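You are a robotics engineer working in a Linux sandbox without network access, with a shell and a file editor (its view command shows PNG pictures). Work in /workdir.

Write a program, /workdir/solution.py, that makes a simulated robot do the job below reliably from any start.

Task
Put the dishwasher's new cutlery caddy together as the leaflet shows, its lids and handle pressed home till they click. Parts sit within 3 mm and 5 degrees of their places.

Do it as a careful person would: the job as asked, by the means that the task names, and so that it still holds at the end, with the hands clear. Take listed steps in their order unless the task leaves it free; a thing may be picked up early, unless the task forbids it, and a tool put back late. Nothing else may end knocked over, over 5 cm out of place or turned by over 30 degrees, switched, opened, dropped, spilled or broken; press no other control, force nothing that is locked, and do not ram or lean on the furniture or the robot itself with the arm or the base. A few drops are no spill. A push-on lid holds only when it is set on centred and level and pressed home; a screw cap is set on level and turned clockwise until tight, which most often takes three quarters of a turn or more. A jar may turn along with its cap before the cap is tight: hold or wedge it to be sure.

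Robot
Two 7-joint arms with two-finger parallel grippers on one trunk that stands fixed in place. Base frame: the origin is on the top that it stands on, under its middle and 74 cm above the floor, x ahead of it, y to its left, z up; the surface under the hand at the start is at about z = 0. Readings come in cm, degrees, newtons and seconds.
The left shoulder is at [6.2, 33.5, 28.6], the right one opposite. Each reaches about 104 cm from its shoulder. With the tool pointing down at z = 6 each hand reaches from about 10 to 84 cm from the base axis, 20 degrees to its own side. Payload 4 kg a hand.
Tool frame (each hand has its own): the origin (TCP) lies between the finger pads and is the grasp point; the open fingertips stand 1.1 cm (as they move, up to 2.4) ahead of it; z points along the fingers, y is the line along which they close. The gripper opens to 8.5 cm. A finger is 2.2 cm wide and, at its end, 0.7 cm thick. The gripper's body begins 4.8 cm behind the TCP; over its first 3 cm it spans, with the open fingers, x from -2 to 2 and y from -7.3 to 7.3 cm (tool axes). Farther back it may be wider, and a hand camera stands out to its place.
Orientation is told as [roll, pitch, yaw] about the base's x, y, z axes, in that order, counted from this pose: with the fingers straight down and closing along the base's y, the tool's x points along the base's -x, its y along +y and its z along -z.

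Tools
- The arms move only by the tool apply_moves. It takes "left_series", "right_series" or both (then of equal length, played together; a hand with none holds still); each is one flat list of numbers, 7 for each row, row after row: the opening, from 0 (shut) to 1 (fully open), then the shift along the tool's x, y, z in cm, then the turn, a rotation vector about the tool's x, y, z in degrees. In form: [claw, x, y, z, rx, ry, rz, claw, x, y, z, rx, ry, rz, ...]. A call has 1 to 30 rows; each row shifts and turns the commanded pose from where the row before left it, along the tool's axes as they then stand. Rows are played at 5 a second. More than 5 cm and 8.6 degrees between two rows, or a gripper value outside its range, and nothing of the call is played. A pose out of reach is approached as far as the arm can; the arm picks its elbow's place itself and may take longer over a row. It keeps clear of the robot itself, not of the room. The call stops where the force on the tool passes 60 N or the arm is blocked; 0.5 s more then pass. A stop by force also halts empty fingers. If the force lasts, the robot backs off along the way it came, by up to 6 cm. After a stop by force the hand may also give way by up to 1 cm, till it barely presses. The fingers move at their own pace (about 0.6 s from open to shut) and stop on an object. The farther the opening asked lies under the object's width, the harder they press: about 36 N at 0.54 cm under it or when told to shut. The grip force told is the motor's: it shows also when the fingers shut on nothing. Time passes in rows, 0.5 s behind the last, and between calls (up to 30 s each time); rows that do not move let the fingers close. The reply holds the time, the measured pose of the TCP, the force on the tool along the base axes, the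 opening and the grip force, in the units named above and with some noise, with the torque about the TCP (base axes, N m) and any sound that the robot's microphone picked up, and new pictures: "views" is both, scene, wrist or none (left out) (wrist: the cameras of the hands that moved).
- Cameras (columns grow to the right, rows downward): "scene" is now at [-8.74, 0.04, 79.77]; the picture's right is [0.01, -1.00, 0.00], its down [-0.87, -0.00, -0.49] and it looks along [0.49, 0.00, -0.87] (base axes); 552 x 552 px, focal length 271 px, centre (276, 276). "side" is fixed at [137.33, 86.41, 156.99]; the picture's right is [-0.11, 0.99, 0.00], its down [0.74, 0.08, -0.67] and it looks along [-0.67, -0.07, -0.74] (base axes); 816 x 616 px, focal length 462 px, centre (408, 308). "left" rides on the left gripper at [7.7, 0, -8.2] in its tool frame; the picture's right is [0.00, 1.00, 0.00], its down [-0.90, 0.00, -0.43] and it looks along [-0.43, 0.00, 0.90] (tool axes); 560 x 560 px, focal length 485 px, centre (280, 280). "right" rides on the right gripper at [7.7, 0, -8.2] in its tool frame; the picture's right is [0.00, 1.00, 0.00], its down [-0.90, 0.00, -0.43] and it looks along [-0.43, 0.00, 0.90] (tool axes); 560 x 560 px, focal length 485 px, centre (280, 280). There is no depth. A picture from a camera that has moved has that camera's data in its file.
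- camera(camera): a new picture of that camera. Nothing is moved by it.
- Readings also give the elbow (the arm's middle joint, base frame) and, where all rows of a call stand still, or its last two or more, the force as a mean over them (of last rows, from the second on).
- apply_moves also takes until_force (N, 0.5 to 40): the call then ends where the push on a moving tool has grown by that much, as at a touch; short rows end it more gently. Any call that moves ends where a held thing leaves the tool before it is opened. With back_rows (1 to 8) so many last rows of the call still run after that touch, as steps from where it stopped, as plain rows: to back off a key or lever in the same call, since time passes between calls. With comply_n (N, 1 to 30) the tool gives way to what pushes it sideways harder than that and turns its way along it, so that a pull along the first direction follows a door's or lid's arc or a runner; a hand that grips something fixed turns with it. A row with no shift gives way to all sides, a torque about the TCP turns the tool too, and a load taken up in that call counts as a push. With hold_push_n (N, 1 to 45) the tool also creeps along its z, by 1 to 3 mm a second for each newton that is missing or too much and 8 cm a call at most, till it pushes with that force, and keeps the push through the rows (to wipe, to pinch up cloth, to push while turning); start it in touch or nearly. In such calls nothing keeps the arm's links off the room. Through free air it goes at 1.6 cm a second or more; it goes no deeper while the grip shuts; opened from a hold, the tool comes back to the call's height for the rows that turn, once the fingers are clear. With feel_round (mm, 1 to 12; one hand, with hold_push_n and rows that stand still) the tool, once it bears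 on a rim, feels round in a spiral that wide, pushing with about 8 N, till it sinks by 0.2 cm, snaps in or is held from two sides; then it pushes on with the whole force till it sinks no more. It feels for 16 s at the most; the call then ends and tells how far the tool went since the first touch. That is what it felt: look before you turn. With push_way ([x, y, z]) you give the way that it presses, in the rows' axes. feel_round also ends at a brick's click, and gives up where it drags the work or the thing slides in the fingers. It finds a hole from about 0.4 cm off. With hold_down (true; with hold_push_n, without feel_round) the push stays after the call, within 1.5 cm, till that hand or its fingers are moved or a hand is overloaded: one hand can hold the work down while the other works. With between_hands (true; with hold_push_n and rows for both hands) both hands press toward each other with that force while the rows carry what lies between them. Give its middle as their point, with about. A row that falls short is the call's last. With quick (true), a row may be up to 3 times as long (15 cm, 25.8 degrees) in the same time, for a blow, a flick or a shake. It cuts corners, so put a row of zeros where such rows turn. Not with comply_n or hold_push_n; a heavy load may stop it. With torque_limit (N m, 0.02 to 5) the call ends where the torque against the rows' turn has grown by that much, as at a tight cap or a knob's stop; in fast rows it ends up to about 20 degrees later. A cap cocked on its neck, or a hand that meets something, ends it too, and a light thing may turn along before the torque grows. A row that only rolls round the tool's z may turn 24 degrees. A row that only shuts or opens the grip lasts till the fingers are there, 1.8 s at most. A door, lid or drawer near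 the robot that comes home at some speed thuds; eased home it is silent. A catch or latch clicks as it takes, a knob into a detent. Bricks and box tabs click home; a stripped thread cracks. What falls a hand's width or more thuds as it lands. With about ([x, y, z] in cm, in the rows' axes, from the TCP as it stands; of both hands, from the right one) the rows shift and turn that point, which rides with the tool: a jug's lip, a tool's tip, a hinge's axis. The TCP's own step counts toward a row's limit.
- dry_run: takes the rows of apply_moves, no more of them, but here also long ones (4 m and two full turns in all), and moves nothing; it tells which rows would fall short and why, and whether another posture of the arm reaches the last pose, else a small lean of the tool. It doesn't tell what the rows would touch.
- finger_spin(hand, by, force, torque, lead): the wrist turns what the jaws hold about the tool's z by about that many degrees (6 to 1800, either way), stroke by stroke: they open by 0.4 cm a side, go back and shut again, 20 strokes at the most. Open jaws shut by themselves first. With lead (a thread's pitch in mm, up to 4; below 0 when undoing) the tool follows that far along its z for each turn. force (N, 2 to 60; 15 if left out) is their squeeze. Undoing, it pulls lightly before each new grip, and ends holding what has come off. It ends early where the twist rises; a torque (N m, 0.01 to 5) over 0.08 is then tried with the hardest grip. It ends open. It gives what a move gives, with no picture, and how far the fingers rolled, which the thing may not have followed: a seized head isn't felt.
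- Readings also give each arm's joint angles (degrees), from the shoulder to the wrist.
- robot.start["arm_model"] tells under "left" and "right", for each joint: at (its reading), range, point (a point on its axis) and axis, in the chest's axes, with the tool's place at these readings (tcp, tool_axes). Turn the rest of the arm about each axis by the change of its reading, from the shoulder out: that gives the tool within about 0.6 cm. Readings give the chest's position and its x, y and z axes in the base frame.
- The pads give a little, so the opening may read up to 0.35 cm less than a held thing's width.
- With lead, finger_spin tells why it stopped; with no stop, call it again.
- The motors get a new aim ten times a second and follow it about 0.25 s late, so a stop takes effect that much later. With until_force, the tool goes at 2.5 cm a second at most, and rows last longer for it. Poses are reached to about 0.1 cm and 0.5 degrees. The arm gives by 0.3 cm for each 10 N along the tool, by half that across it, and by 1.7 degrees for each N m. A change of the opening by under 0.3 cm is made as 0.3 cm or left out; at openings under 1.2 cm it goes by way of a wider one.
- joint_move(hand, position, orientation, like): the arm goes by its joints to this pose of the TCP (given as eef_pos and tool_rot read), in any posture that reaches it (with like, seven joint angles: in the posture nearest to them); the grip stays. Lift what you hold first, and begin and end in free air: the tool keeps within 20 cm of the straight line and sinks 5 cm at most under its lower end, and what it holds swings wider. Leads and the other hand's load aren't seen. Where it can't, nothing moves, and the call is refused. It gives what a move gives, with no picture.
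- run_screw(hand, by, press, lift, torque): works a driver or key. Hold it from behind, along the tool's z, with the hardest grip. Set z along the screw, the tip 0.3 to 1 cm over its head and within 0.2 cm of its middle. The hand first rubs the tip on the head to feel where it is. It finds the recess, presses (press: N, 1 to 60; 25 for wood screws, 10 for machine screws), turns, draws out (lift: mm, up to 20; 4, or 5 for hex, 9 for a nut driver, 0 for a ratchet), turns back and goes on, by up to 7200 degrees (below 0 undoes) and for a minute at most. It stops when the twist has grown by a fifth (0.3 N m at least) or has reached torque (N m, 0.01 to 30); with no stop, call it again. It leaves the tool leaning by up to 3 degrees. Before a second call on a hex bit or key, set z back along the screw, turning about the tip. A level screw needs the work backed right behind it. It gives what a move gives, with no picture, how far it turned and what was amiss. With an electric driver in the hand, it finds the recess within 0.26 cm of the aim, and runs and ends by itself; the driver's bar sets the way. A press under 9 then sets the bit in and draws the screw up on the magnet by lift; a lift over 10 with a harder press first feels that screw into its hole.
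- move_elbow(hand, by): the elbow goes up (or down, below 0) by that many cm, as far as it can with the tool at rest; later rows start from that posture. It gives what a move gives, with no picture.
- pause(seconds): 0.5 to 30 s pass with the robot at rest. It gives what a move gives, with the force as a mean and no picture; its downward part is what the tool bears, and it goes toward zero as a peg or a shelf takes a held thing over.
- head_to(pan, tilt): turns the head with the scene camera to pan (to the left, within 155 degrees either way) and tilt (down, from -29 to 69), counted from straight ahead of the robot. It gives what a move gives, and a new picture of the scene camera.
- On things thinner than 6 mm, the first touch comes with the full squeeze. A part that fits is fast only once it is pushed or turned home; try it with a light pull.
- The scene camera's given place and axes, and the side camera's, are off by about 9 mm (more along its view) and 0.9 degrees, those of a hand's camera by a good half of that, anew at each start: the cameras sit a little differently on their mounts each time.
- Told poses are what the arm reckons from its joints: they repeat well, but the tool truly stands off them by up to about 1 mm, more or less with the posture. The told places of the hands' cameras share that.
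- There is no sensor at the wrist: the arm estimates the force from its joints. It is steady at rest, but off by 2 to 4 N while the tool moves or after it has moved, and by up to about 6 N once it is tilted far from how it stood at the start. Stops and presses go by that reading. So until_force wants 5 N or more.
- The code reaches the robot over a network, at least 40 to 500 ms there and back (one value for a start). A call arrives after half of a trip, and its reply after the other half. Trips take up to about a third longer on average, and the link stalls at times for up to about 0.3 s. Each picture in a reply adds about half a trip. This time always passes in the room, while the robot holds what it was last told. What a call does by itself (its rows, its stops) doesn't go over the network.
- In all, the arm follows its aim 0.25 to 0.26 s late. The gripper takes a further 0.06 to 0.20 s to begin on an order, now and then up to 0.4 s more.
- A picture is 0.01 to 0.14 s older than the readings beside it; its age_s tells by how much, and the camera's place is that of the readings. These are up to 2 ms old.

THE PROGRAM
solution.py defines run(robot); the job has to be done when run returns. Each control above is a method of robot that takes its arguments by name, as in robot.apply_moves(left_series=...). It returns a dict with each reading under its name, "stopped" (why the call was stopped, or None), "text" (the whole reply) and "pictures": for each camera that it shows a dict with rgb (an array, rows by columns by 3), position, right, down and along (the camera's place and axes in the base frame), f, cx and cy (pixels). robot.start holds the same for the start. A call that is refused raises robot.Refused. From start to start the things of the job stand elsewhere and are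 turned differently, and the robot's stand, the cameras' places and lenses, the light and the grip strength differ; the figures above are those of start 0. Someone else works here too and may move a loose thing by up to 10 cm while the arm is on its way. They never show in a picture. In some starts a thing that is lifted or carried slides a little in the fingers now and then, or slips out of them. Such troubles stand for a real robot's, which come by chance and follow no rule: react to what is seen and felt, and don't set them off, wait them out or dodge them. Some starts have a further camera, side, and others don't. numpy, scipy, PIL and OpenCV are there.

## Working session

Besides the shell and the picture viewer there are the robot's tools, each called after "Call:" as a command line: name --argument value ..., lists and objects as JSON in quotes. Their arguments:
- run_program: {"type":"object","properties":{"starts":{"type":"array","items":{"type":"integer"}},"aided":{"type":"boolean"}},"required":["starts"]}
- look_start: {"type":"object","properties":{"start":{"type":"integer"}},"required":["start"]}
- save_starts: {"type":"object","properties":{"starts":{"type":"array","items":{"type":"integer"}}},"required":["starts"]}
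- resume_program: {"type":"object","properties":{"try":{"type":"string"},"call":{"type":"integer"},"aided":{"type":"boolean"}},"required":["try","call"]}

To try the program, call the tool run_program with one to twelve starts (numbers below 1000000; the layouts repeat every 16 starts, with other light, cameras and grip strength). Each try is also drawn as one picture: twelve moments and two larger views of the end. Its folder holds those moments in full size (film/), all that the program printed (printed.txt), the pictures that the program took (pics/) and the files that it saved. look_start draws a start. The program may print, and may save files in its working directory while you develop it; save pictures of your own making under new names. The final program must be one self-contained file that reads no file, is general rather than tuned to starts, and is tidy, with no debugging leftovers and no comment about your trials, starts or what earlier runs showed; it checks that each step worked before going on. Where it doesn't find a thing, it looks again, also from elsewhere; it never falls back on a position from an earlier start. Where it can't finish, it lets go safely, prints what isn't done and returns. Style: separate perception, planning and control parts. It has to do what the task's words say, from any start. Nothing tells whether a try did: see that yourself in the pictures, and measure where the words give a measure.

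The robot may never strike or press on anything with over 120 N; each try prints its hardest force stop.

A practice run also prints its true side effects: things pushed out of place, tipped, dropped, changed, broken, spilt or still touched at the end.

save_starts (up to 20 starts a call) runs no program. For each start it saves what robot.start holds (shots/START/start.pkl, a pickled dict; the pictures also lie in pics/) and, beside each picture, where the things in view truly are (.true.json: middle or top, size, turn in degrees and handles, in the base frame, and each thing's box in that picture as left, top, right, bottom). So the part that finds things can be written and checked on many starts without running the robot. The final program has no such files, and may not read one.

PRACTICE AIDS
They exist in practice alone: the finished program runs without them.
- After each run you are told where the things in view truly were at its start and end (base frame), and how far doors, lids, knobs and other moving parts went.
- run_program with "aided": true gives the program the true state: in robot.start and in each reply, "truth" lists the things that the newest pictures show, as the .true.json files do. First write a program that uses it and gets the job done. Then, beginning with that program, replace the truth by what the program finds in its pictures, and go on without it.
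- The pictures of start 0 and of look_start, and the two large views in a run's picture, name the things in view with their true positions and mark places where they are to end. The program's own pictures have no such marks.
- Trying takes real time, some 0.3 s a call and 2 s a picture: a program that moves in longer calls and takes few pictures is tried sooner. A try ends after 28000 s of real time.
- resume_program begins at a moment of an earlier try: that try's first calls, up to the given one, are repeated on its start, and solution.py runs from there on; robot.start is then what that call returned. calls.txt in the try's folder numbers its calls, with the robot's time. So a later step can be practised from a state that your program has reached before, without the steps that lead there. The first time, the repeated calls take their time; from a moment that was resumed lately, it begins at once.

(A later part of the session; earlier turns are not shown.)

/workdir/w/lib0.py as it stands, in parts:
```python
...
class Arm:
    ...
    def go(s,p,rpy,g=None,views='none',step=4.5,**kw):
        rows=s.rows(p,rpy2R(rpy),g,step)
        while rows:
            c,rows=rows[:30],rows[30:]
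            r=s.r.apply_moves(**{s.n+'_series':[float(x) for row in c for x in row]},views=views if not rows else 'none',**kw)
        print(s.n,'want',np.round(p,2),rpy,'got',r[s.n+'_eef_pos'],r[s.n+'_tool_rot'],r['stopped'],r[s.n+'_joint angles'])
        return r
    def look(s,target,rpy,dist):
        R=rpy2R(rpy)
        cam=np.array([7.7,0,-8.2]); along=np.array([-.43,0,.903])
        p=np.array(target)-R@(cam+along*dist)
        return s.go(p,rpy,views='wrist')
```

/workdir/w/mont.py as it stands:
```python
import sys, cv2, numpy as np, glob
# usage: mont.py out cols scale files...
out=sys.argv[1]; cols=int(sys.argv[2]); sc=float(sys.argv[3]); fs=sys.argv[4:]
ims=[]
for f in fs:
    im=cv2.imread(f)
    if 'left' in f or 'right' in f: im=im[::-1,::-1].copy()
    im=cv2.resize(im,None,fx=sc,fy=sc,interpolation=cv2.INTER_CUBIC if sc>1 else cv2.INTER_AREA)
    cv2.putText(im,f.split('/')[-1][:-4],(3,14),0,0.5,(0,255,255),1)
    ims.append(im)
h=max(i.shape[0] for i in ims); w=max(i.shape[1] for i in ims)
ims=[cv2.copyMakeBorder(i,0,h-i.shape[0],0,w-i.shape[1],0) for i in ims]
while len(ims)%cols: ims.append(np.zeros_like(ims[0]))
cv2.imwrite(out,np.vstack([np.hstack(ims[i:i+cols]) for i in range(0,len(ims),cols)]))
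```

View /workdir/w/a.png

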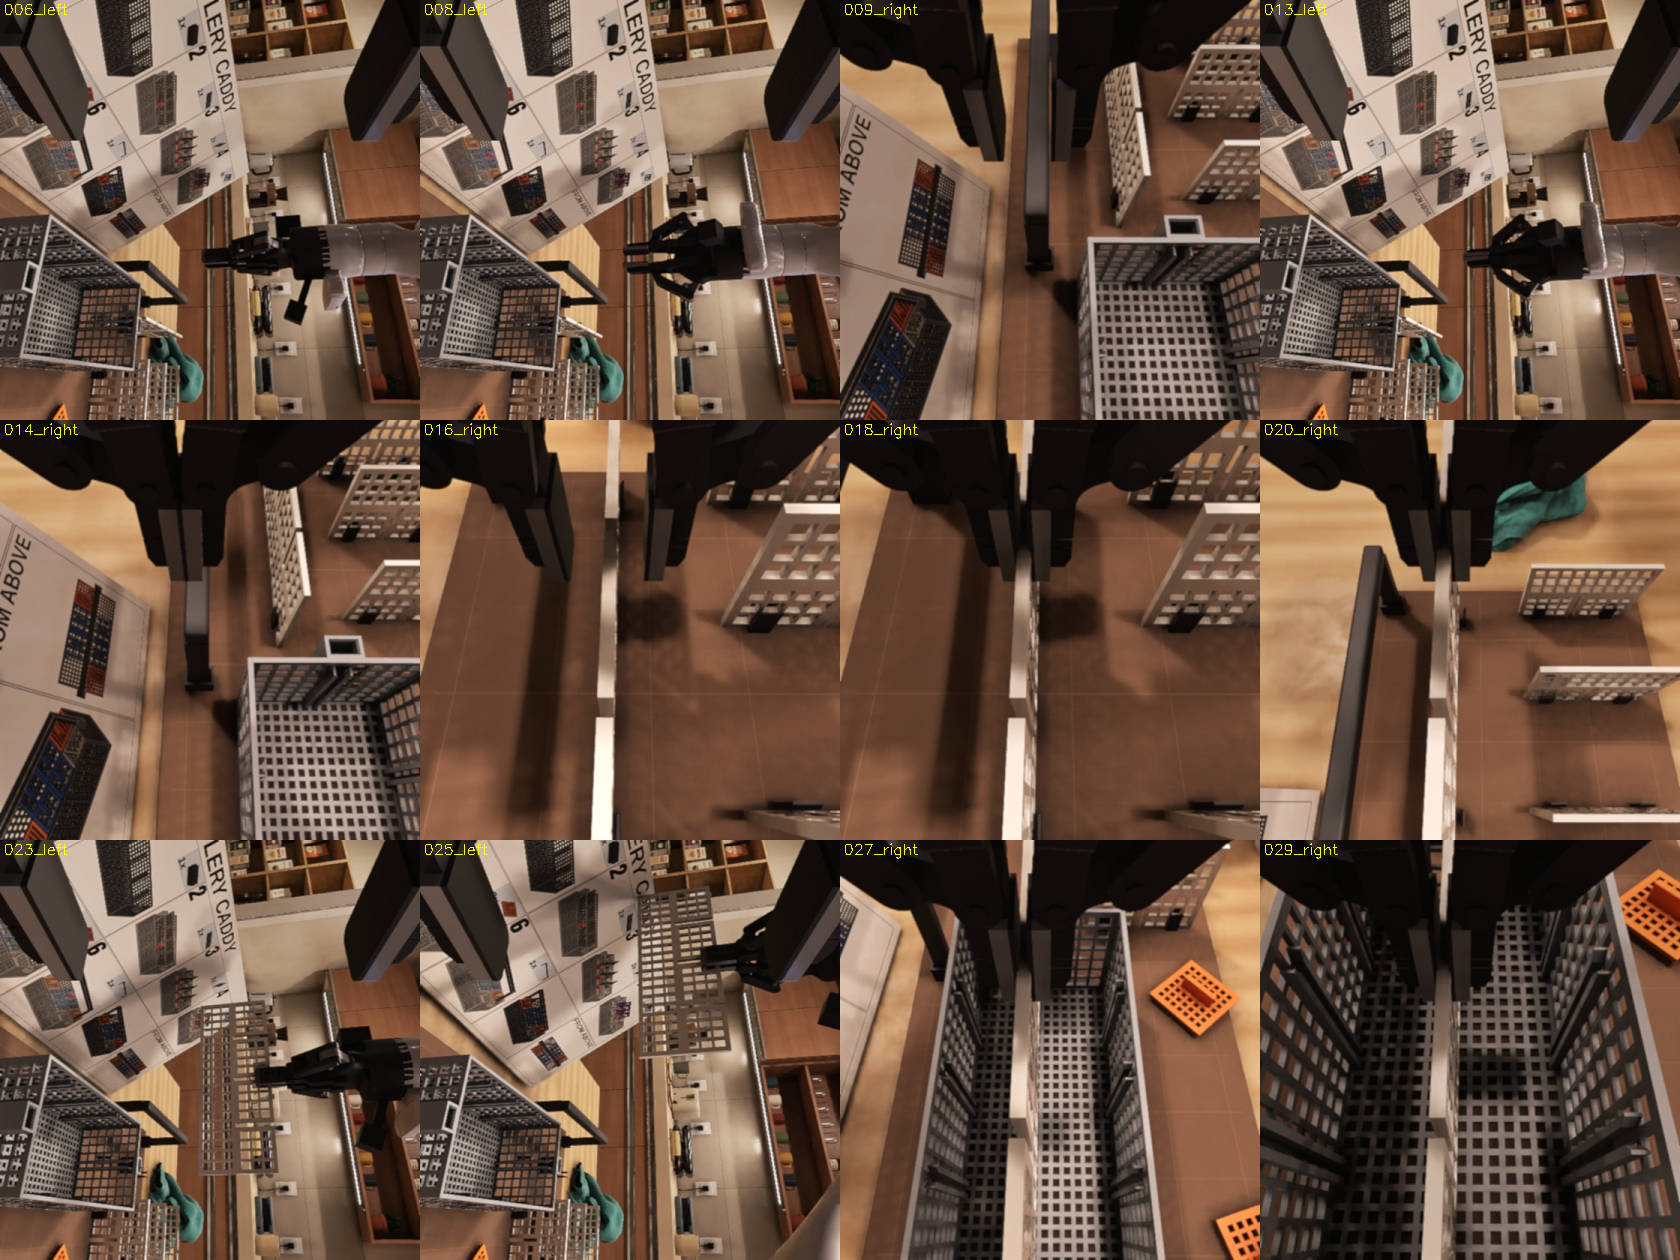

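```bash
cd /workdir; cat > w/rect.py <<'E'
import sys, json, cv2, numpy as np
def load(f):
    p={k:np.array(v) for k,v in json.load(open(f[:-4]+'.json')).items()}; p['rgb']=cv2.imread(f)[...,::-1].copy(); return p
def proj(p,P):
    d=P-p['position']; z=d@p['along']
    return np.stack([p['cx']+p['f']*(d@p['right'])/z-.5, p['cy']+p['f']*(d@p['down'])/z-.5],-1)
def rect(p,o,eu,ev,ur,vr,k,gam=1,grid=1):
    u,v=np.meshgrid(np.arange(ur[0]*k,ur[1]*k)/k,np.arange(vr[1]*k,vr[0]*k,-1)/k)
    P=np.array(o)+u[...,None]*np.array(eu)+v[...,None]*np.array(ev)
    q=proj(p,P).astype(np.float32)
    im=cv2.remap(p['rgb'],q[...,0],q[...,1],cv2.INTER_CUBIC)
    im=(255*(im/255.)**gam).astype(np.uint8)
    if grid:
        ov=im.copy()
        for a in np.arange(np.ceil(ur[0]/grid)*grid,ur[1],grid):
            x=int(round((a-ur[0])*k)); cv2.line(ov,(x,0),(x,9999),(0,255,255),1); cv2.putText(im,f'{a:g}',(x+2,12),0,.38,(255,255,0),1); cv2.putText(ov,f'{a:g}',(x+2,12),0,.38,(255,255,0),1)
        for a in np.arange(np.ceil(vr[0]/grid)*grid,vr[1],grid):
            y=int(round((vr[1]-a)*k)); cv2.line(ov,(0,y),(9999,y),(0,255,255),1); cv2.putText(im,f'{a:g}',(2,y-2),0,.38,(255,255,0),1); cv2.putText(ov,f'{a:g}',(2,y-2),0,.38,(255,255,0),1)
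        im=cv2.addWeighted(im,.75,ov,.25,0)
    return im
E
python3 - <<'E'
import sys; sys.path.insert(0,'w')
from rect import *
P='runs/003_start0/pics/'
ims=[rect(load(P+f'{n}_left.png'),[45,-12,22],[1,0,0],[0,0,1],(-12,8),(-4,22),24,.5,2) for n in ('006','008','013')]
cv2.imwrite('w/a.png',np.hstack(ims)[...,::-1])
E
cat w/lib0.py > solution.py; cat >> solution.py <<'E'
def brief(r,h):
    print('   ',r['t'],r[h+'_eef_pos'],r[h+'_tool_rot'],'F',r[h+'_force'],'T',r[h+'_ft_torque'],r[h+'_opening'],r['stopped'],{k:v for k,v in r.items() if not k.startswith(('left','right','chest','head','t','pict','stopped'))})
def run(robot):
    L=Arm(robot,'left'); R=Arm(robot,'right')
    def touch(A,p,rpy,f,step=.5,**kw):
        r=A.go(p,rpy,step=step,until_force=f,**kw); brief(r,A.n)
        if r['stopped']:
            A.p=np.array(r[A.n+'_eef_pos'])
        return r
    L.go([36,30,30],[0,0,0])
    R.go([37.9,-28,22],[0,0,-90],g=0.3)
    R.go([37.9,-28,10.3],[0,0,-90])
    R.go([37.9,-28,10.3],[0,0,-90],g=0)
    R.go([37.9,-28,23],[0,0,-90],step=2)
    R.go([36,0,23],[0,0,-90]); R.go([36,0,20.5],[0,0,-90])
    touch(R,[36,0,10.2],[0,0,-90],10)
    R.go(R.p,[0,0,-90],g=.3); R.go([36,0,23],[0,0,-90])
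    for y0,y1 in ((-19.3,5.85),(-28.8,0),(-37.8,-5.85)):
        y0-=0.1
        R.go([26.5,y0,23],[0,0,-180+.01])
        R.go([26.5,y0,10.6],[0,0,-179.99],views='wrist')
        R.go(R.p,[0,0,-179.99],g=0)
        R.go([26.5,y0,23],[0,0,-179.99],step=2)
        R.go([36,y1,23],[0,0,-179.99]); R.go([36,y1,21],[0,0,-179.99],views='wrist')
        touch(R,[36,y1,10.6],[0,0,-179.99],8)
        R.go(R.p+[0,0,.1],[0,0,-179.99],g=.3); R.go([36,y1,23],[0,0,-179.99],views='wrist')
    R.go([30,-30,30],[0,0,-90])
    L.look([36,0,10],[0,25,0],28)
    L.look([36,0,10],[0,0,0],25)
    L.go([41,34.5,15],[0,0,90],g=.3)
    L.go([41,34.5,15],[0,0,179.99])
    L.go([41,34.5,4.4],[0,0,179.99],views='wrist')
    brief(L.go(L.p,[0,0,179.99],g=0,views='wrist'),'left')
    L.go([41,34.5,20],[0,0,179.99],step=2,views='wrist')
    L.go([30,0,24],[0,0,179.99])
    R.go([30,-24,14],[0,0,-10]); R.go([26,-16,15],[80,0,-10]);R.go([36,-12,21],[92,0,0],views='wrist')
    L.go([30,0,24],[0,0,90]); robot.camera(camera='right')
    L.go([30,0,24],[0,-35,90]); robot.camera(camera='right')
    R.go([30,-30,30],[0,0,-10])
    L.go([38.85,2.9,16],[0,0,179.99],views='wrist')
    touch(L,[38.85,2.9,12],[0,0,179.99],6,step=.3,views='wrist')
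    touch(L,[38.85,2.9,12],[0,0,179.99],30,step=.2,views='wrist')
    L.go(L.p+[0,0,.1],[0,0,179.99],g=.3); L.go([38.85,2.9,22],[0,0,179.99],views='wrist')
    L.go([36,30,30],[0,0,0.1]); L.go([36,25,24],[-80,0,0])
    R.go([45,-26,25],[0,0,-90],g=.6)
    R.go([45,-26,11.3],[0,0,-90],views='wrist')
    brief(R.go(R.p,[0,0,-90],g=0,views='wrist'),'right')
    R.go([45,-26,25],[0,0,-90],step=2)
    R.go([36,-6,27],[0,0,-90]); robot.camera(camera='left')
    R.go([30,-6,27],[0,0,-40]); robot.camera(camera='left')
    R.go([36,0,22],[0,0,-90],views='wrist')
    touch(R,[36,0,15],[0,0,-90],6,step=.3,views='wrist')
    touch(R,[36,0,15],[0,0,-90],35,step=.3,views='wrist')
    R.go(R.p+[0,0,.1],[0,0,-90],g=.6); R.go([36,0,30],[0,0,-90],views='wrist')
E
```

```text
(no output)
```

View /workdir/w/a.png

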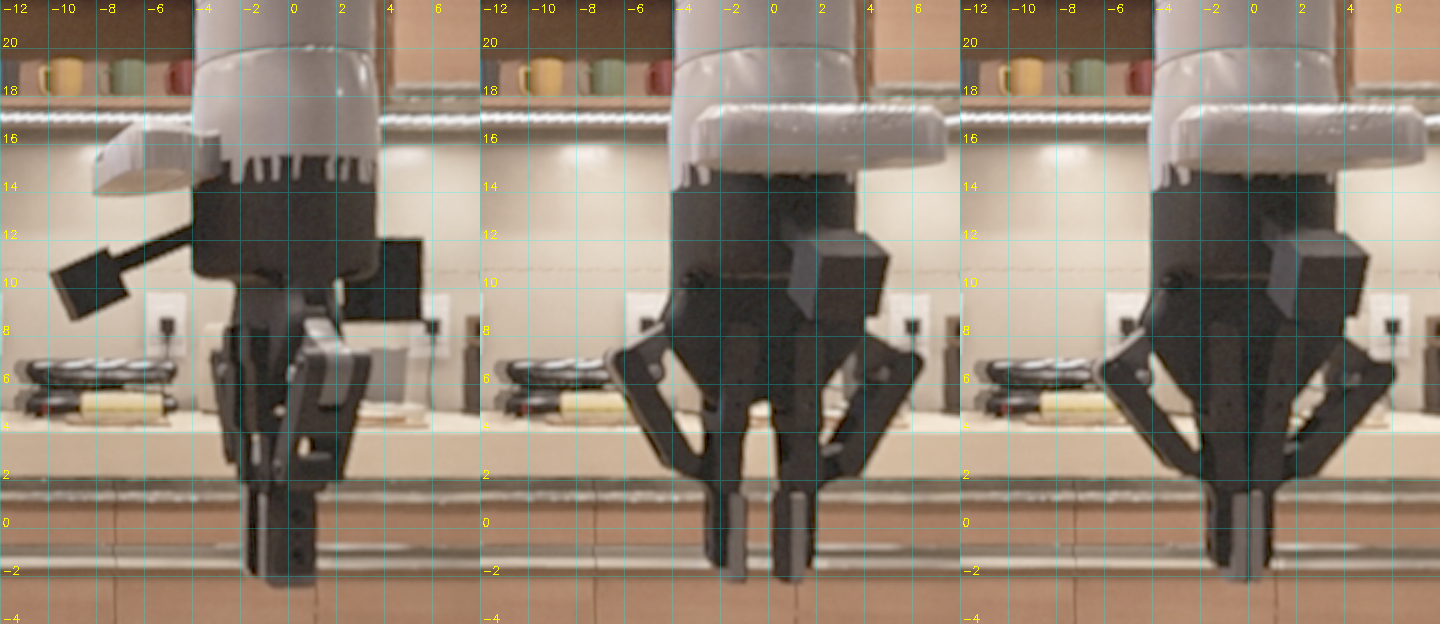

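Call:
run_program --starts '[0]' --aided true

```text
start 0: the program ran to its end; ended at 149 s after 74 calls; force stops 0; side effects: none; picture: runs/004_start0/film.png
truly, at the start (base frame, cm): long divider middle [37.8, -28.0, 5.3], turned -90.0 degrees; cross divider middle [26.5, -28.8, 5.3], turned -90.0 degrees; cross divider middle [26.5, -19.3, 5.3], turned -90.0 degrees; cross divider middle [26.5, -37.8, 5.3], turned -90.0 degrees; blue grid lid middle [31.2, 39.0, 2.0], turned -116.0 degrees; blue grid lid middle [22.2, 38.3, 2.0], turned 87.0 degrees; blue grid lid middle [41.0, 34.5, 2.0], turned -90.0 degrees; blue grid lid middle [35.3, 25.0, 2.0], turned 65.0 degrees; orange grid lid middle [20.4, 9.7, 2.0], turned -73.0 degrees; orange grid lid middle [22.3, -10.5, 2.0], turned 41.0 degrees; caddy handle middle [45.0, -26.0, 5.9], turned -90.0 degrees; caddy leaflet middle [59.5, 0.0, 13.3], turned -90.0 degrees; cutlery caddy shell middle [36.0, 0.0, 5.6], turned -90.0 degrees; brown parts board middle [33.5, 0.0, 1.5], turned -90.0 degrees
truly, at the end (base frame, cm): long divider middle [36.0, 0.1, 5.7], turned -90.0 degrees; cross divider middle [36.1, 0.1, 5.7], turned -90.0 degrees; cross divider middle [36.1, 6.0, 5.7], turned -90.0 degrees; cross divider middle [33.5, -13.7, 5.3], turned -96.0 degrees; blue grid lid middle [31.2, 39.0, 2.0], turned -116.0 degrees; blue grid lid middle [22.2, 38.3, 2.0], turned 87.0 degrees; blue grid lid middle [22.5, 4.1, 1.9], turned 14.0 degrees; blue grid lid middle [35.3, 25.0, 2.0], turned 65.0 degrees; orange grid lid middle [20.4, 9.7, 2.0], turned -73.0 degrees; orange grid lid middle [22.3, -10.5, 2.0], turned 41.0 degrees; caddy handle middle [45.0, -26.0, 5.9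], turned -90.0 degrees; cutlery caddy shell middle [36.0, 0.0, 5.6], turned -90.0 degrees; brown parts board middle [33.5, 0.0, 1.5], turned -90.0 degrees; caddy leaflet middle [62.9, 0.5, 13.3], turned -86.0 degrees
ant [38.85  2.9  12.  ] [0, 0, 179.99] got [30.09, 2.36, 20.66] [-0.2, -34.9, 90.6] None [69.0, 39.2, 9.9, 80.0, 10.5, 92.1, 27.4]
    120.3 [30.09, 2.36, 20.66] [-0.2, -34.9, 90.6] F [1.8, -0.7, -0.1] T [0.01, 0.05, -0.01] 0.48 None {}
left want [38.85  2.9  12.1 ] [0, 0, 179.99] got [30.11, 2.25, 20.75] [-0.2, -35.0, 90.6] None [69.0, 39.2, 9.9, 79.7, 10.5, 92.3, 27.4]
left want [38.85  2.9  22.  ] [0, 0, 179.99] got [30.02, -2.51, 27.9] [1.0, -37.5, 90.7] None [87.8, 50.5, 54.8, 60.0, -11.5, 112.1, 51.0]
left want [36 30 30] [0, 0, 0.1] got [30.4, -2.63, 27.97] [2.6, -37.3, 87.8] None [87.1, 50.5, 54.0, 59.2, -11.1, 112.2, 53.1]
left want [36 25 24] [-80, 0, 0] got [32.45, -2.07, 26.97] [-31.0, -34.7, 87.5] None [112.9, 44.1, 62.0, 87.3, 7.0, 75.7, 43.4]
right want [ 45 -26  25] [0, 0, -90] got [51.82, -10.76, 16.28] [-4.7, 9.5, -88.0] None [1.0, 39.8, -31.7, 84.4, 10.4, 61.1, 60.8]
right want [ 45.  -26.   11.3] [0, 0, -90] got [50.56, -8.47, 2.81] [-4.4, 9.3, -87.9] None [6.5, 50.7, -26.8, 92.1, 15.2, 42.1, 56.7]
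right want [ 45.  -26.   11.3] [0, 0, -90] got [50.58, -8.46, 2.8] [-4.7, 9.8, -87.9] None [6.0, 50.9, -27.2, 91.9, 15.0, 42.2, 57.2]
    132.3 [50.58, -8.46, 2.8] [-4.7, 9.8, -87.9] F [1.3, -0.1, 0.2] T [0.03, 0.2, -0.14] 0.0 None {}
right want [ 45 -26  25] [0, 0, -90] got [51.78, -10.72, 16.35] [-4.6, 9.8, -87.9] None [0.7, 39.7, -32.1, 84.5, 10.3, 61.0, 61.0]
right want [36 -6 27] [0, 0, -90] got [42.35, 8.3, 22.38] [-4.6, 9.5, -87.9] None [25.7, 38.0, -31.6, 74.6, 9.8, 67.8, 38.3]
right want [30 -6 27] [0, 0, -40] got [36.35, 7.93, 22.85] [4.3, 9.8, -37.3] None [20.4, 35.8, -45.7, 83.7, 17.2, 64.8, 76.7]
right want [36  0 22] [0, 0, -90] got [41.74, 14.95, 18.49] [-4.7, 9.4, -87.9] None [34.2, 45.4, -28.8, 67.4, 11.6, 66.6, 33.8]
right want [36  0 15] [0, 0, -90] got [41.13, 16.08, 11.61] [-4.7, 9.4, -87.8] None [35.8, 50.1, -27.3, 71.6, 13.1, 57.7, 32.6]
    145.5 [41.13, 16.08, 11.61] [-4.7, 9.4, -87.8] F [1.1, 0.3, -1.9] T [0.08, 0.02, 0.1] 0.0 None {}
right want [36  0 15] [0, 0, -90] got [41.13, 16.08, 11.66] [-4.6, 9.4, -87.8] None [35.8, 50.1, -27.3, 71.6, 13.1, 57.7, 32.6]
    146.3 [41.13, 16.08, 11.66] [-4.6, 9.4, -87.8] F [1.0, 0.4, -1.8] T [0.07, 0.01, 0.11] 0.0 None {}
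right want [36.   0.  15.1] [0, 0, -90] got [41.1, 16.08, 11.78] [-4.7, 9.4, -88.3] None [35.8, 49.9, -27.2, 71.7, 13.0, 57.8, 32.2]
right want [36  0 30] [0, 0, -90] got [42.44, 13.63, 26.38] [-4.7, 9.4, -88.3] None [33.3, 41.4, -29.4, 59.8, 9.8, 77.9, 35.0]
```

```bash
cd /workdir; sed -e 's/ None \[.*//' runs/004_start0/printed.txt | cut -c1-220 | sed -n '6,56p' | grep -n -E 'F \[|stop|want' | awk 'NR>=18' | cut -c1-200; head -c 600 runs/004_start0/calls.txt
```

```text
18:right want [ 26.5 -28.9  10.6] [0, 0, -179.99] got [26.44, -28.96, 10.57] [0.1, -0.3, 180.0]
19:right want [ 26.5 -28.9  10.6] [0, 0, -179.99] got [26.47, -28.95, 10.61] [0.1, -0.2, -180.0]
20:right want [ 26.5 -28.9  23. ] [0, 0, -179.99] got [26.46, -28.94, 23.03] [0.1, -0.2, 180.0]
21:right want [36  0 23] [0, 0, -179.99] got [35.89, -0.13, 22.99] [0.1, -0.2, 180.0]
22:right want [36  0 21] [0, 0, -179.99] got [35.93, 0.02, 21.05] [0.1, -0.2, -180.0]
23:right want [36.   0.  10.6] [0, 0, -179.99] got [35.98, 0.04, 12.67] [0.1, -0.2, -180.0] stopped in row 19 (right hand): the force on the tool changed by as much as was asked; the commanded pose no
24:    56.4 [35.98, 0.04, 12.67] [0.1, -0.2, -180.0] F [0.3, 0.0, -0.5] T [0.06, -0.13, -0.03] 0.41 stopped in row 19 (right hand): the force on the tool changed by as much as was asked; the commanded
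25:right want [35.98  0.04 12.77] [0, 0, -179.99] got [35.99, 0.04, 12.76] [0.1, -0.2, -180.0]
26:right want [36  0 23] [0, 0, -179.99] got [35.99, -0.01, 22.93] [0.1, -0.2, -180.0]
27:right want [ 26.5 -37.9  23. ] [0, 0, -179.99] got [26.49, -37.87, 22.93] [0.0, -0.2, -180.0]
28:right want [ 26.5 -37.9  10.6] [0, 0, -179.99] got [26.45, -37.89, 10.51] [0.0, -0.4, -180.0]
29:right want [ 26.5 -37.9  10.6] [0, 0, -179.99] got [26.45, -37.89, 10.54] [0.1, -0.3, 180.0]
30:right want [ 26.5 -37.9  23. ] [0, 0, -179.99] got [26.5, -37.9, 22.95] [0.1, -0.1, -179.9]
31:right want [36.   -5.85 23.  ] [0, 0, -179.99] got [35.7, -6.83, 22.92] [0.3, -0.3, -180.0] stopped in row 8 (right hand): the held thing left the tool; the commanded pose is now the measured one [
32:right want [36.   -5.85 21.  ] [0, 0, -179.99] got [35.73, -6.79, 20.9] [0.3, -0.3, -179.9]
33:right want [36.   -5.85 10.6 ] [0, 0, -179.99] got [35.69, -6.93, 12.64] [0.3, -0.2, -179.9] stopped in row 19 (right hand): the force on the tool changed by as much as was asked; the commanded pos
34:    74.5 [35.69, -6.93, 12.64] [0.3, -0.2, -179.9] F [0.2, 0.3, 0.7] T [-0.1, 0.09, -0.1] 0.0 stopped in row 19 (right hand): the force on the tool changed by as much as was asked; the commanded po
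35:right want [35.69 -6.93 12.74] [0, 0, -179.99] got [35.64, -6.89, 12.73] [0.3, -0.3, -179.9]
36:right want [36.   -5.85 23.  ] [0, 0, -179.99] got [35.91, -5.77, 23.02] [0.3, -0.2, -179.9]
37:right want [ 30 -30  30] [0, 0, -90] got [30.01, -29.91, 30.17] [0.0, 0.0, -89.9]
38:left want [39.29  0.   27.32] [0, 25, 0] got [39.37, 0.04, 27.45] [-0.1, 25.0, 0.0]
39:left want [32.95  0.   24.38] [0, 0, 0] got [33.01, -0.01, 24.36] [-0.2, 0.1, -0.2]
40:left want [41.  34.5 15. ] [0, 0, 90] got [41.04, 34.39, 15.08] [0.1, 0.0, 89.8]
41:left want [41.  34.5 15. ] [0, 0, 179.99] got [40.98, 34.43, 15.1] [0.1, 0.0, -180.0]
42:left want [41.  34.5  4.4] [0, 0, 179.99] got [40.95, 34.48, 4.44] [0.1, -0.1, -180.0]
43:left want [41.  34.5  4.4] [0, 0, 179.99] got [40.95, 34.47, 4.44] [0.1, -0.1, -180.0]
44:    95.8 [40.95, 34.47, 4.44] [0.1, -0.1, -180.0] F [0.3, -1.0, -0.2] T [-0.06, 0.03, 0.0] 0.48 None {}
45:left want [41.  34.5 20. ] [0, 0, 179.99] got [40.96, 34.51, 20.11] [0.0, -0.1, -180.0]
46:left want [30  0 24] [0, 0, 179.99] got [29.97, -0.07, 24.05] [0.1, -0.1, -180.0]
47:right want [ 30 -24  14] [0, 0, -10] got [29.87, -23.9, 14.03] [-0.6, 0.1, -9.6]
48:right want [ 26 -16  15] [80, 0, -10] got [28.37, -20.77, 14.51] [31.6, 0.3, -10.0]
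49:right want [ 36 -12  21] [92, 0, 0] got [38.81, -14.22, 14.19] [44.0, 7.8, -3.2]
50:left want [30  0 24] [0, 0, 90] got [30.09, 0.02, 24.03] [-0.2, 0.0, 90.0]
51:left want [30  0 24] [0, -35, 90] got [30.03, -0.0, 24.07] [-0.3, -35.0, 90.2]
1 1.6 s apply_moves
2 4.6 s apply_moves
3 5.8 s apply_moves
4 7.0 s apply_moves
5 8.9 s apply_moves
6 11.7 s apply_moves
7 13.2 s apply_moves
8 18.3 s apply_moves
9 19.4 s apply_moves
10 20.8 s apply_moves
11 23.7 s apply_moves
12 24.9 s apply_moves
13 26.1 s apply_moves
14 28.2 s apply_moves
15 30.8 s apply_moves
16 32.4 s apply_moves
17 36.8 s apply_moves
18 38.1 s apply_moves
19 40.0 s apply_moves
20 43.2 s apply_moves
21 44.4 s apply_moves
22 45.6 s apply_moves
23 47.5 s apply_moves
24 50.3 s apply_moves
25 52.0 s apply_moves
26 56.4 s apply_moves
27 57.7 s apply_moves
28 59.6 s apply_move
```

```bash
cd /workdir; grep -o 'stopped in.*' runs/004_start0/printed.txt | cut -c1-260 | sort | uniq | head; P=runs/004_start0/pics; ls $P/*.png | xargs -n1 basename | tr '\n' ' ';  python3 w/mont.py w/a.png 4 0.72 $(ls $P/*.png | grep -v 000_ | sed -n '4,15p')
```

```text
stopped in row 19 (right hand): the force on the tool changed by as much as was asked; the commanded pose now lies on the row's line, as far along as the tool got [30.2, 26.7, -14.9, 110.7, 9.7, 44.1, -50.6]
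stopped in row 19 (right hand): the force on the tool changed by as much as was asked; the commanded pose now lies on the row's line, as far along as the tool got [36.8, 31.9, -15.8, 101.2, 10.9, 48.5, -57.6]
stopped in row 19 (right hand): the force on the tool changed by as much as was asked; the commanded pose now lies on the row's line, as far along as the tool got [42.1, 36.7, -16.0, 92.1, 11.8, 53.1, -62.2]
stopped in row 19 (right hand): the force on the tool changed by as much as was asked; the commanded pose now lies on the row's line, as far along as the tool got {}
stopped in row 21 (right hand): the force on the tool changed by as much as was asked; the commanded pose now lies on the row's line, as far along as the tool got [31.4, 35.1, -23.9, 102.3, 18.6, 46.5, 25.7]
stopped in row 21 (right hand): the force on the tool changed by as much as was asked; the commanded pose now lies on the row's line, as far along as the tool got {}
stopped in row 8 (right hand): the held thing left the tool; the commanded pose is now the measured one [28.0, 18.0, -17.3, 101.1, 6.0, 62.2, -47.4]
000_left.png 000_right.png 000_scene.png 000_side.png 016_right.png 021_right.png 025_right.png 028_right.png 033_right.png 037_right.png 040_right.png 045_right.png 049_right.png 052_left.png 053_left.png 057_left.png 059_left.png 060_left.png 066_right.png 068_right.png 071_right.png 073_left.png 074_left.png 076_left.png 078_left.png 083_right.png 084_right.png 088_left.png 090_left.png 091_right.png 092_right.png 094_right.png 096_right.png 
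```

View /workdir/w/a.png

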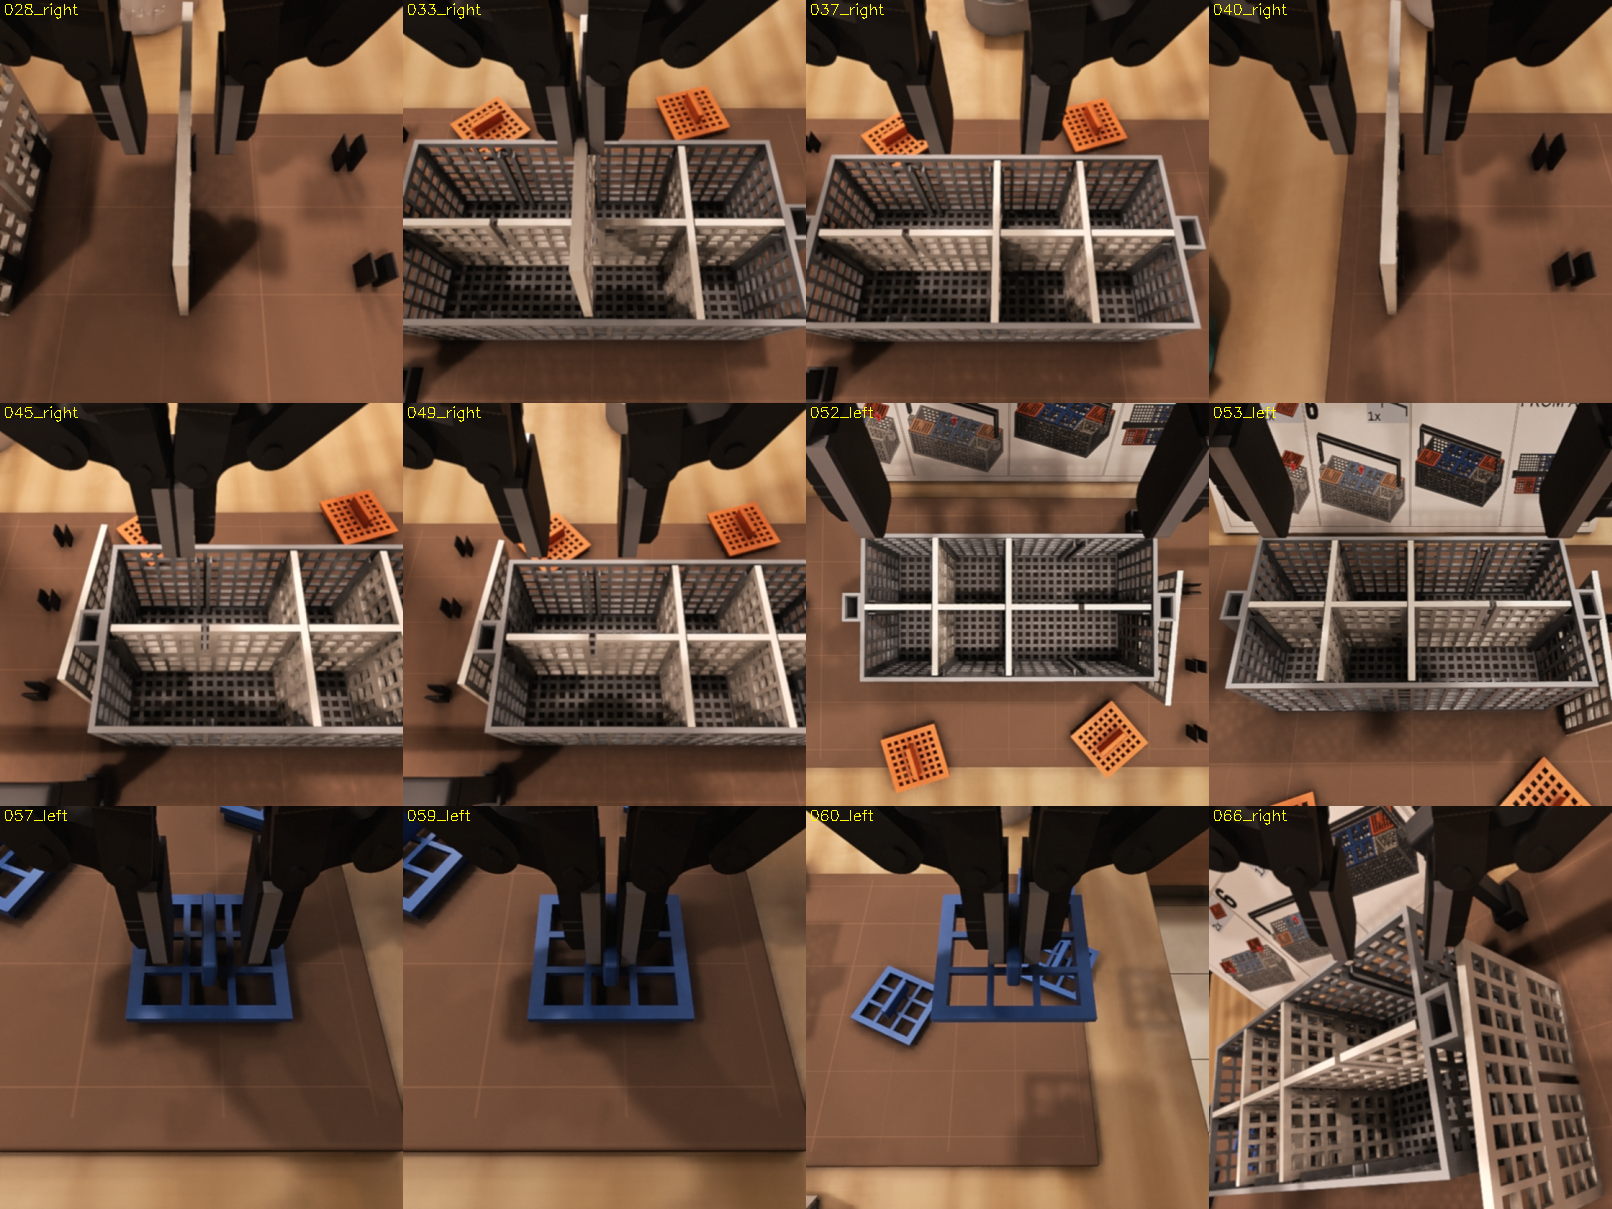

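```bash
cd /workdir
cat > w/fit0.py <<'E'
import sys; sys.path.insert(0,'w')
from rect import *
from scipy.spatial.transform import Rotation as Rot
from scipy import ndimage as ndi
from scipy.optimize import least_squares
def pose(v):
    T=np.eye(4); T[:3,:3]=Rot.from_rotvec(v[3:6],degrees=True).as_matrix(); T[:3,3]=v[:3]; return T
def camT(p):
    T=np.eye(4); M=np.stack([p['right'],p['down'],p['along']],1); U,_,V=np.linalg.svd(M); T[:3,:3]=U@V; T[:3,3]=p['position']; return T
def pr(T,f,k1,P):
    d=(P-T[:3,3])@T[:3,:3]; x=d[:,:2]/d[:,2:]; return 279.5+f*x*(1+k1*(x**2).sum(1,keepdims=True))
def model(g):
    W,L,w,l,sx,sy,hx,h0,h1=g
    E=[]  # a,b,bright direction
    for s in (1,-1):
        E+=[((s*W,-L,0),(s*W,L,0),(-s,0,0),40),((s*w,-l,0),(s*w,l,0),(s,0,0),40),((-w,s*l,0),(w,s*l,0),(0,s,0),20)]
        for t in (1,-1):
            E+=[((t*sx,s*L,0),(t*W,s*L,0),(0,-s,0),8),((t*sx,s*L,0),(t*sx,s*sy,0),(-t,0,0),3),((t*hx,s*h0,0),(t*hx,s*h1,0),(t,0,0),2)]
        E+=[((-sx,s*sy,0),(sx,s*sy,0),(0,-s,0),4),((-hx,s*h0,0),(hx,s*h0,0),(0,-s,0),3),((-hx,s*h1,0),(hx,s*h1,0),(0,s,0),3)]
    P=[];D=[];B=[];I=[]
    for i,(a,b,br,n) in enumerate(E):
        a=np.array(a,float);b=np.array(b,float)
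        for t in (np.arange(n)+1)/(n+1): P.append(a+t*(b-a));D.append((b-a)/np.linalg.norm(b-a));B.append(br);I.append(i)
    return np.array(P),np.array(D),np.array(B,float),np.array(I)
def measure(img,q,n,R):
    s=np.arange(-R-2,R+2.01,.25); t=np.array([-n[:,1],n[:,0]]).T
    prof=0
    for a in (-2,-1,0,1,2):
        X=q[:,None]+s[None,:,None]*n[:,None]+a*t[:,None]
        prof=prof+ndi.map_coordinates(img,[X[...,1],X[...,0]],order=1,mode='nearest')/5
    g=ndi.gaussian_filter1d(prof,3,axis=1,order=1)*4
    k=np.argmax(g[:,8:-8],1)+8; i=np.arange(len(q))
    a,b,c=g[i,k-1],g[i,k],g[i,k+1]
    off=s[k]+.25*np.clip(.5*(a-c)/(a-2*b+c-1e-9),-1,1)
    return off,(b>3)&(b>=a)&(b>=c)
if __name__=='__main__':
    fs=['runs/002_start0/pics/%03d_left.png'%i for i in (9,10,11,13,6,7,0)][:6]+['runs/004_start0/pics/053_left.png']
    ps=[load(f) for f in fs]
    for p in ps: p['g']=p['rgb'][...,2].astype(np.float32); p['T']=camT(p)
    x=np.r_[np.zeros(6),36,0,10.3,0,0,0, 5.9,11.9,5.55,11.55,1.1,13.35,.85,12,13.1, 0,0]
    x0=x.copy(); sig=np.r_[[.5]*3,[.6]*3,1,1,.01,.01,.01,1,[.2]*9,float(sys.argv[1]),float(sys.argv[2])]
    def allq(x,D=None):
        P,Dd,B,I=model(x[12:21]); S=pose(x[6:12])
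        if D=='d': P=P+.01*Dd
        if D=='b': P=P+.01*B
        P=P@S[:3,:3].T+S[:3,3]
        return [pr(p['T']@pose(x[:6]),484.6+x[21],x[22],P) for p in ps]
    for R in (14,10,6,4,2,2,1.5):
        Q,Qd,Qb=allq(x),allq(x,'d'),allq(x,'b'); M=[]
        for p,q,qd,qb in zip(ps,Q,Qd,Qb):
            t=qd-q; t/=np.linalg.norm(t,axis=1,keepdims=True); n=np.c_[-t[:,1],t[:,0]]; n*=np.sign(((qb-q)*n).sum(1))[:,None]
            off,ok=measure(p['g'],q,n,R); ok&=(q>4).all(1)&(q<555).all(1)&~((q[:,1]>365)&(abs(q[:,0]-280)>150))
            M.append((q+off[:,None]*n,n,ok))
        def res(x): return np.concatenate([((q-m)*n).sum(1)[ok] for q,(m,n,ok) in zip(allq(x),M)]+[(x-x0)/sig*.3])
        r=least_squares(res,x,loss='cauchy',f_scale=max(.3,R/6),x_scale=sig); x=r.x
    np.set_printoptions(precision=3,suppress=True,linewidth=150)
    print(x[:6],x[6:12],x[12:21],x[21:],sep='\n')
    for q,(m,n,ok) in zip(allq(x),M):
        e=((q-m)*n).sum(1)[ok]; print(ok.sum(),np.median(abs(e)).round(3),np.mean(e).round(3))
E
python3 w/fit0.py .001 .00001; python3 w/fit0.py 10 .1
```

```text
[-5.563 -0.152 -0.176 -0.639 -0.127  0.139]
[35.894 -5.794 10.402  0.032  0.001 -0.015]
[ 5.927 11.929  5.596 11.585  1.151 13.391  0.906 12.157 13.155]
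[-0. -0.]
257 0.146 0.071
138 0.143 -0.104
142 0.105 0.002
223 0.186 0.052
43 0.242 -0.198
40 0.144 -0.177
243 0.146 0.026
[-6.053 -0.181 -0.112 -0.647 -0.115  0.14 ]
[35.868 -6.276 10.401  0.032 -0.001 -0.017]
[ 5.929 11.935  5.599 11.593  1.152 13.398  0.906 12.165 13.16 ]
[-1.384 -0.003]
257 0.119 0.081
138 0.122 -0.096
142 0.113 0.01
223 0.183 0.06
43 0.202 -0.202
37 0.101 -0.056
243 0.168 0.033
```

```bash
cd /workdir
cat > w/lib1.py <<'E'
import numpy as np, pickle, re
from scipy.spatial.transform import Rotation as Rot
DOWN=np.diag([-1.,1.,-1.])
def tool(p,yaw=0,pitch=0,roll=0):
    T=np.eye(4); T[:3,:3]=Rot.from_euler('xyz',[roll,pitch,yaw],degrees=True).as_matrix()@DOWN; T[:3,3]=p; return T
class Slip(Exception): pass
class Short(Exception): pass
class Arm:
    def __init__(s,robot,name):
        s.r=robot; s.n=name; s.g=1.0; s.take(robot.start); s.log=[]
    def take(s,r):
        s.last=r; a=r[s.n+'_tool_rot']; s.T=tool(r[s.n+'_eef_pos'],a[2],a[1],a[0]); s.p=s.T[:3,3]
    def rows(s,Ts,step,astep=8):
        out=[]; C=s.T
        for T in Ts:
            rv=Rot.from_matrix(C[:3,:3].T@T[:3,:3]).as_rotvec(degrees=True); d=T[:3,3]-C[:3,3]
            n=int(max(1,np.ceil(np.linalg.norm(d)/step),np.ceil(np.linalg.norm(rv)/astep))); Rc=C[:3,:3]
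            for i in range(n):
                out.append([s.g,*(Rc.T@d/n),*(rv/n)]); Rc=Rc@Rot.from_rotvec(rv/n,degrees=True).as_matrix()
            C=T
        return out
    def play(s,rows,views='none',**kw):
        while rows:
            c,rows=rows[:30],rows[30:]
            r=s.r.apply_moves(**{s.n+'_series':[float(x) for row in c for x in row]},views=views if not rows else 'none',**kw)
            s.take(r)
            if r['stopped'] and 'left the tool' in r['stopped']: raise Slip(r['stopped'])
            if r['stopped']: break
        return r
    def go(s,*Ts,g=None,step=4,**kw):
        if g is not None: s.g=g
        r=s.play(s.rows(Ts,step),**kw)
        if not r['stopped'] and np.linalg.norm(s.p-Ts[-1][:3,3])>1: raise Short(str(s.extra()))
        return r
    def settle(s,T,**kw):
        return s.go(T,**kw)
    def grip(s,g,**kw):
        s.g=g; return s.play([[g,0,0,0,0,0,0]],**kw)
    def reach(s,*Ts):
        r=s.r.dry_run(**{s.n+'_series':[float(x) for row in s.rows(Ts,100,170) for x in row]}); return s.n+' hand would fall short' not in r
    def extra(s):
        return {k:v for k,v in s.last.items() if not k.startswith(('left_','right_','chest','head','t','pict','stopped')) and 'joints allow' not in k}
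    def show(s,tag=''):
        r=s.last;h=s.n
        print('   ',tag,r['t'],r[h+'_eef_pos'],r[h+'_tool_rot'],'F',r[h+'_force'],r[h+'_opening'],r[h+'_gripper_force'],(r['stopped'] or '')[:60],s.extra())
E
cat w/lib1.py > solution.py; cat >> solution.py <<'E'
def run(robot):
    L=Arm(robot,'left'); R=Arm(robot,'right')
    def truth(name):
        return [t for t in robot.camera(camera='scene')['truth'] if name in t['name']]
    T0=robot.start['truth']
    def get(name): return [t for t in T0 if name in t['name']]
    S=np.array(get('shell')[0]['centre']); S[2]=0
    def inhand(A,name,tag):
        ts=[t for t in A.last.get('truth',[]) if name in t['name']]
        if not ts: print('   ',tag,'not seen'); return
        t=min(ts,key=lambda t:np.linalg.norm(t['centre']-A.p))
        print('   ',tag,A.last['t'],'rel',np.round(A.T[:3,:3].T@(t['centre']-A.p),2),'tilt',t['tilt'],'yaw',round((t['yaw']-A.last[A.n+'_tool_rot'][2]+45)%90-45,1),A.last[A.n+'_opening'])
    def job(A,name,p,yaw,q,yaw2,zc,zt,g0,press,home):
        print(name,np.round(p,1))
        try:
            if not A.reach(tool([p[0],p[1],22],(yaw+home)/2),tool([p[0],p[1],22],yaw),tool(p,yaw)): print('    unreachable'); return
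            A.go(tool([p[0],p[1],22],(yaw+home)/2),tool([p[0],p[1],22],yaw),g=g0); A.go(tool(p,yaw)); A.settle(tool(p,yaw))
            A.grip(0,views='wrist'); inhand(A,name,'grasp')
            A.go(tool([p[0],p[1],zc],yaw),step=2); inhand(A,name,'lifted')
            A.go(tool([q[0],q[1],zc],yaw2),step=3); inhand(A,name,'carried')
            A.go(tool([q[0],q[1],zt],yaw2)); A.settle(tool([q[0],q[1],zt],yaw2)); inhand(A,name,'over')
            A.go(tool(q,yaw2),step=.5,until_force=7); A.show('touch'); inhand(A,name,'in')
            if press:
                for f in (12,20,30):
                    A.play([[0,0,0,0,0,0,0]]*5,hold_push_n=f); A.show('press%d'%f)
                    if 'click' in A.last['text']: break
                inhand(A,name,'pressed')
            A.grip(g0); inhand(A,name,'released')
        except Slip as e:
            A.show('SLIP'); print('    ',[ (t['centre'],t['tilt'],t['foot_top_z']) for t in truth(name)])
        A.go(tool([A.p[0],A.p[1],22],A.last[A.n+'_tool_rot'][2]),g=g0); A.go(tool([A.p[0],A.p[1],24],home))
    L.go(tool([40,35,32],0),tool([40,35,32],90)); R.go(tool([40,-25,30],-90))
    c=get('long')[0]['centre']
    job(R,'long',[c[0]+.1,c[1],8.9],-90,S+[0,0,9.1],-90,20.5,19,.3,0,-90)
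    for t,y in zip(sorted(get('cross'),key=lambda t:-t['centre'][1]),(5.9,0,-5.9)):
        c=t['centre']; job(R,'cross',[c[0],c[1]-.1,8.9],-180,S+[0,y,12.9],-180,20.5,19,.3,0,-90)
    R.go(tool([40,-35,30],-90))
    for A,name,cells,home in ((L,'blue',((2.9,-2.95),(-2.9,-2.95),(2.9,2.95),(-2.9,2.95)),90),(R,'orange',((-2.9,8.85),(2.9,-8.85)),-90)):
        for t,cell in zip(get(name),cells):
            if t['tilt']>2: continue
            c=t['centre']; yaw=(t['yaw']+90)%180
            if A is L: yaw=yaw if yaw>45 else yaw+180; y2=180
            else: yaw-=180; yaw=yaw if yaw<-30 else yaw-180; y2=-180
            job(A,name,[c[0],c[1],t['foot_top_z'][0]+3.5],yaw,S+[*cell,12.5],y2,16,14.5,.25,1,home)
        A.go(tool([40,35*(1 if A is L else -1),30],home))
    c=get('handle')[0]['centre']
    job(R,'handle',[c[0],c[1],10.5],-90,S+[0,0,17.5],-90,22,21,.5,1,-90)
    robot.camera(camera='right')
    print([(t['name'],np.round(t['centre']-S,1).tolist(),t['tilt'],t['foot_top_z']) for t in truth('')])
E
```

```text
(no output)
```

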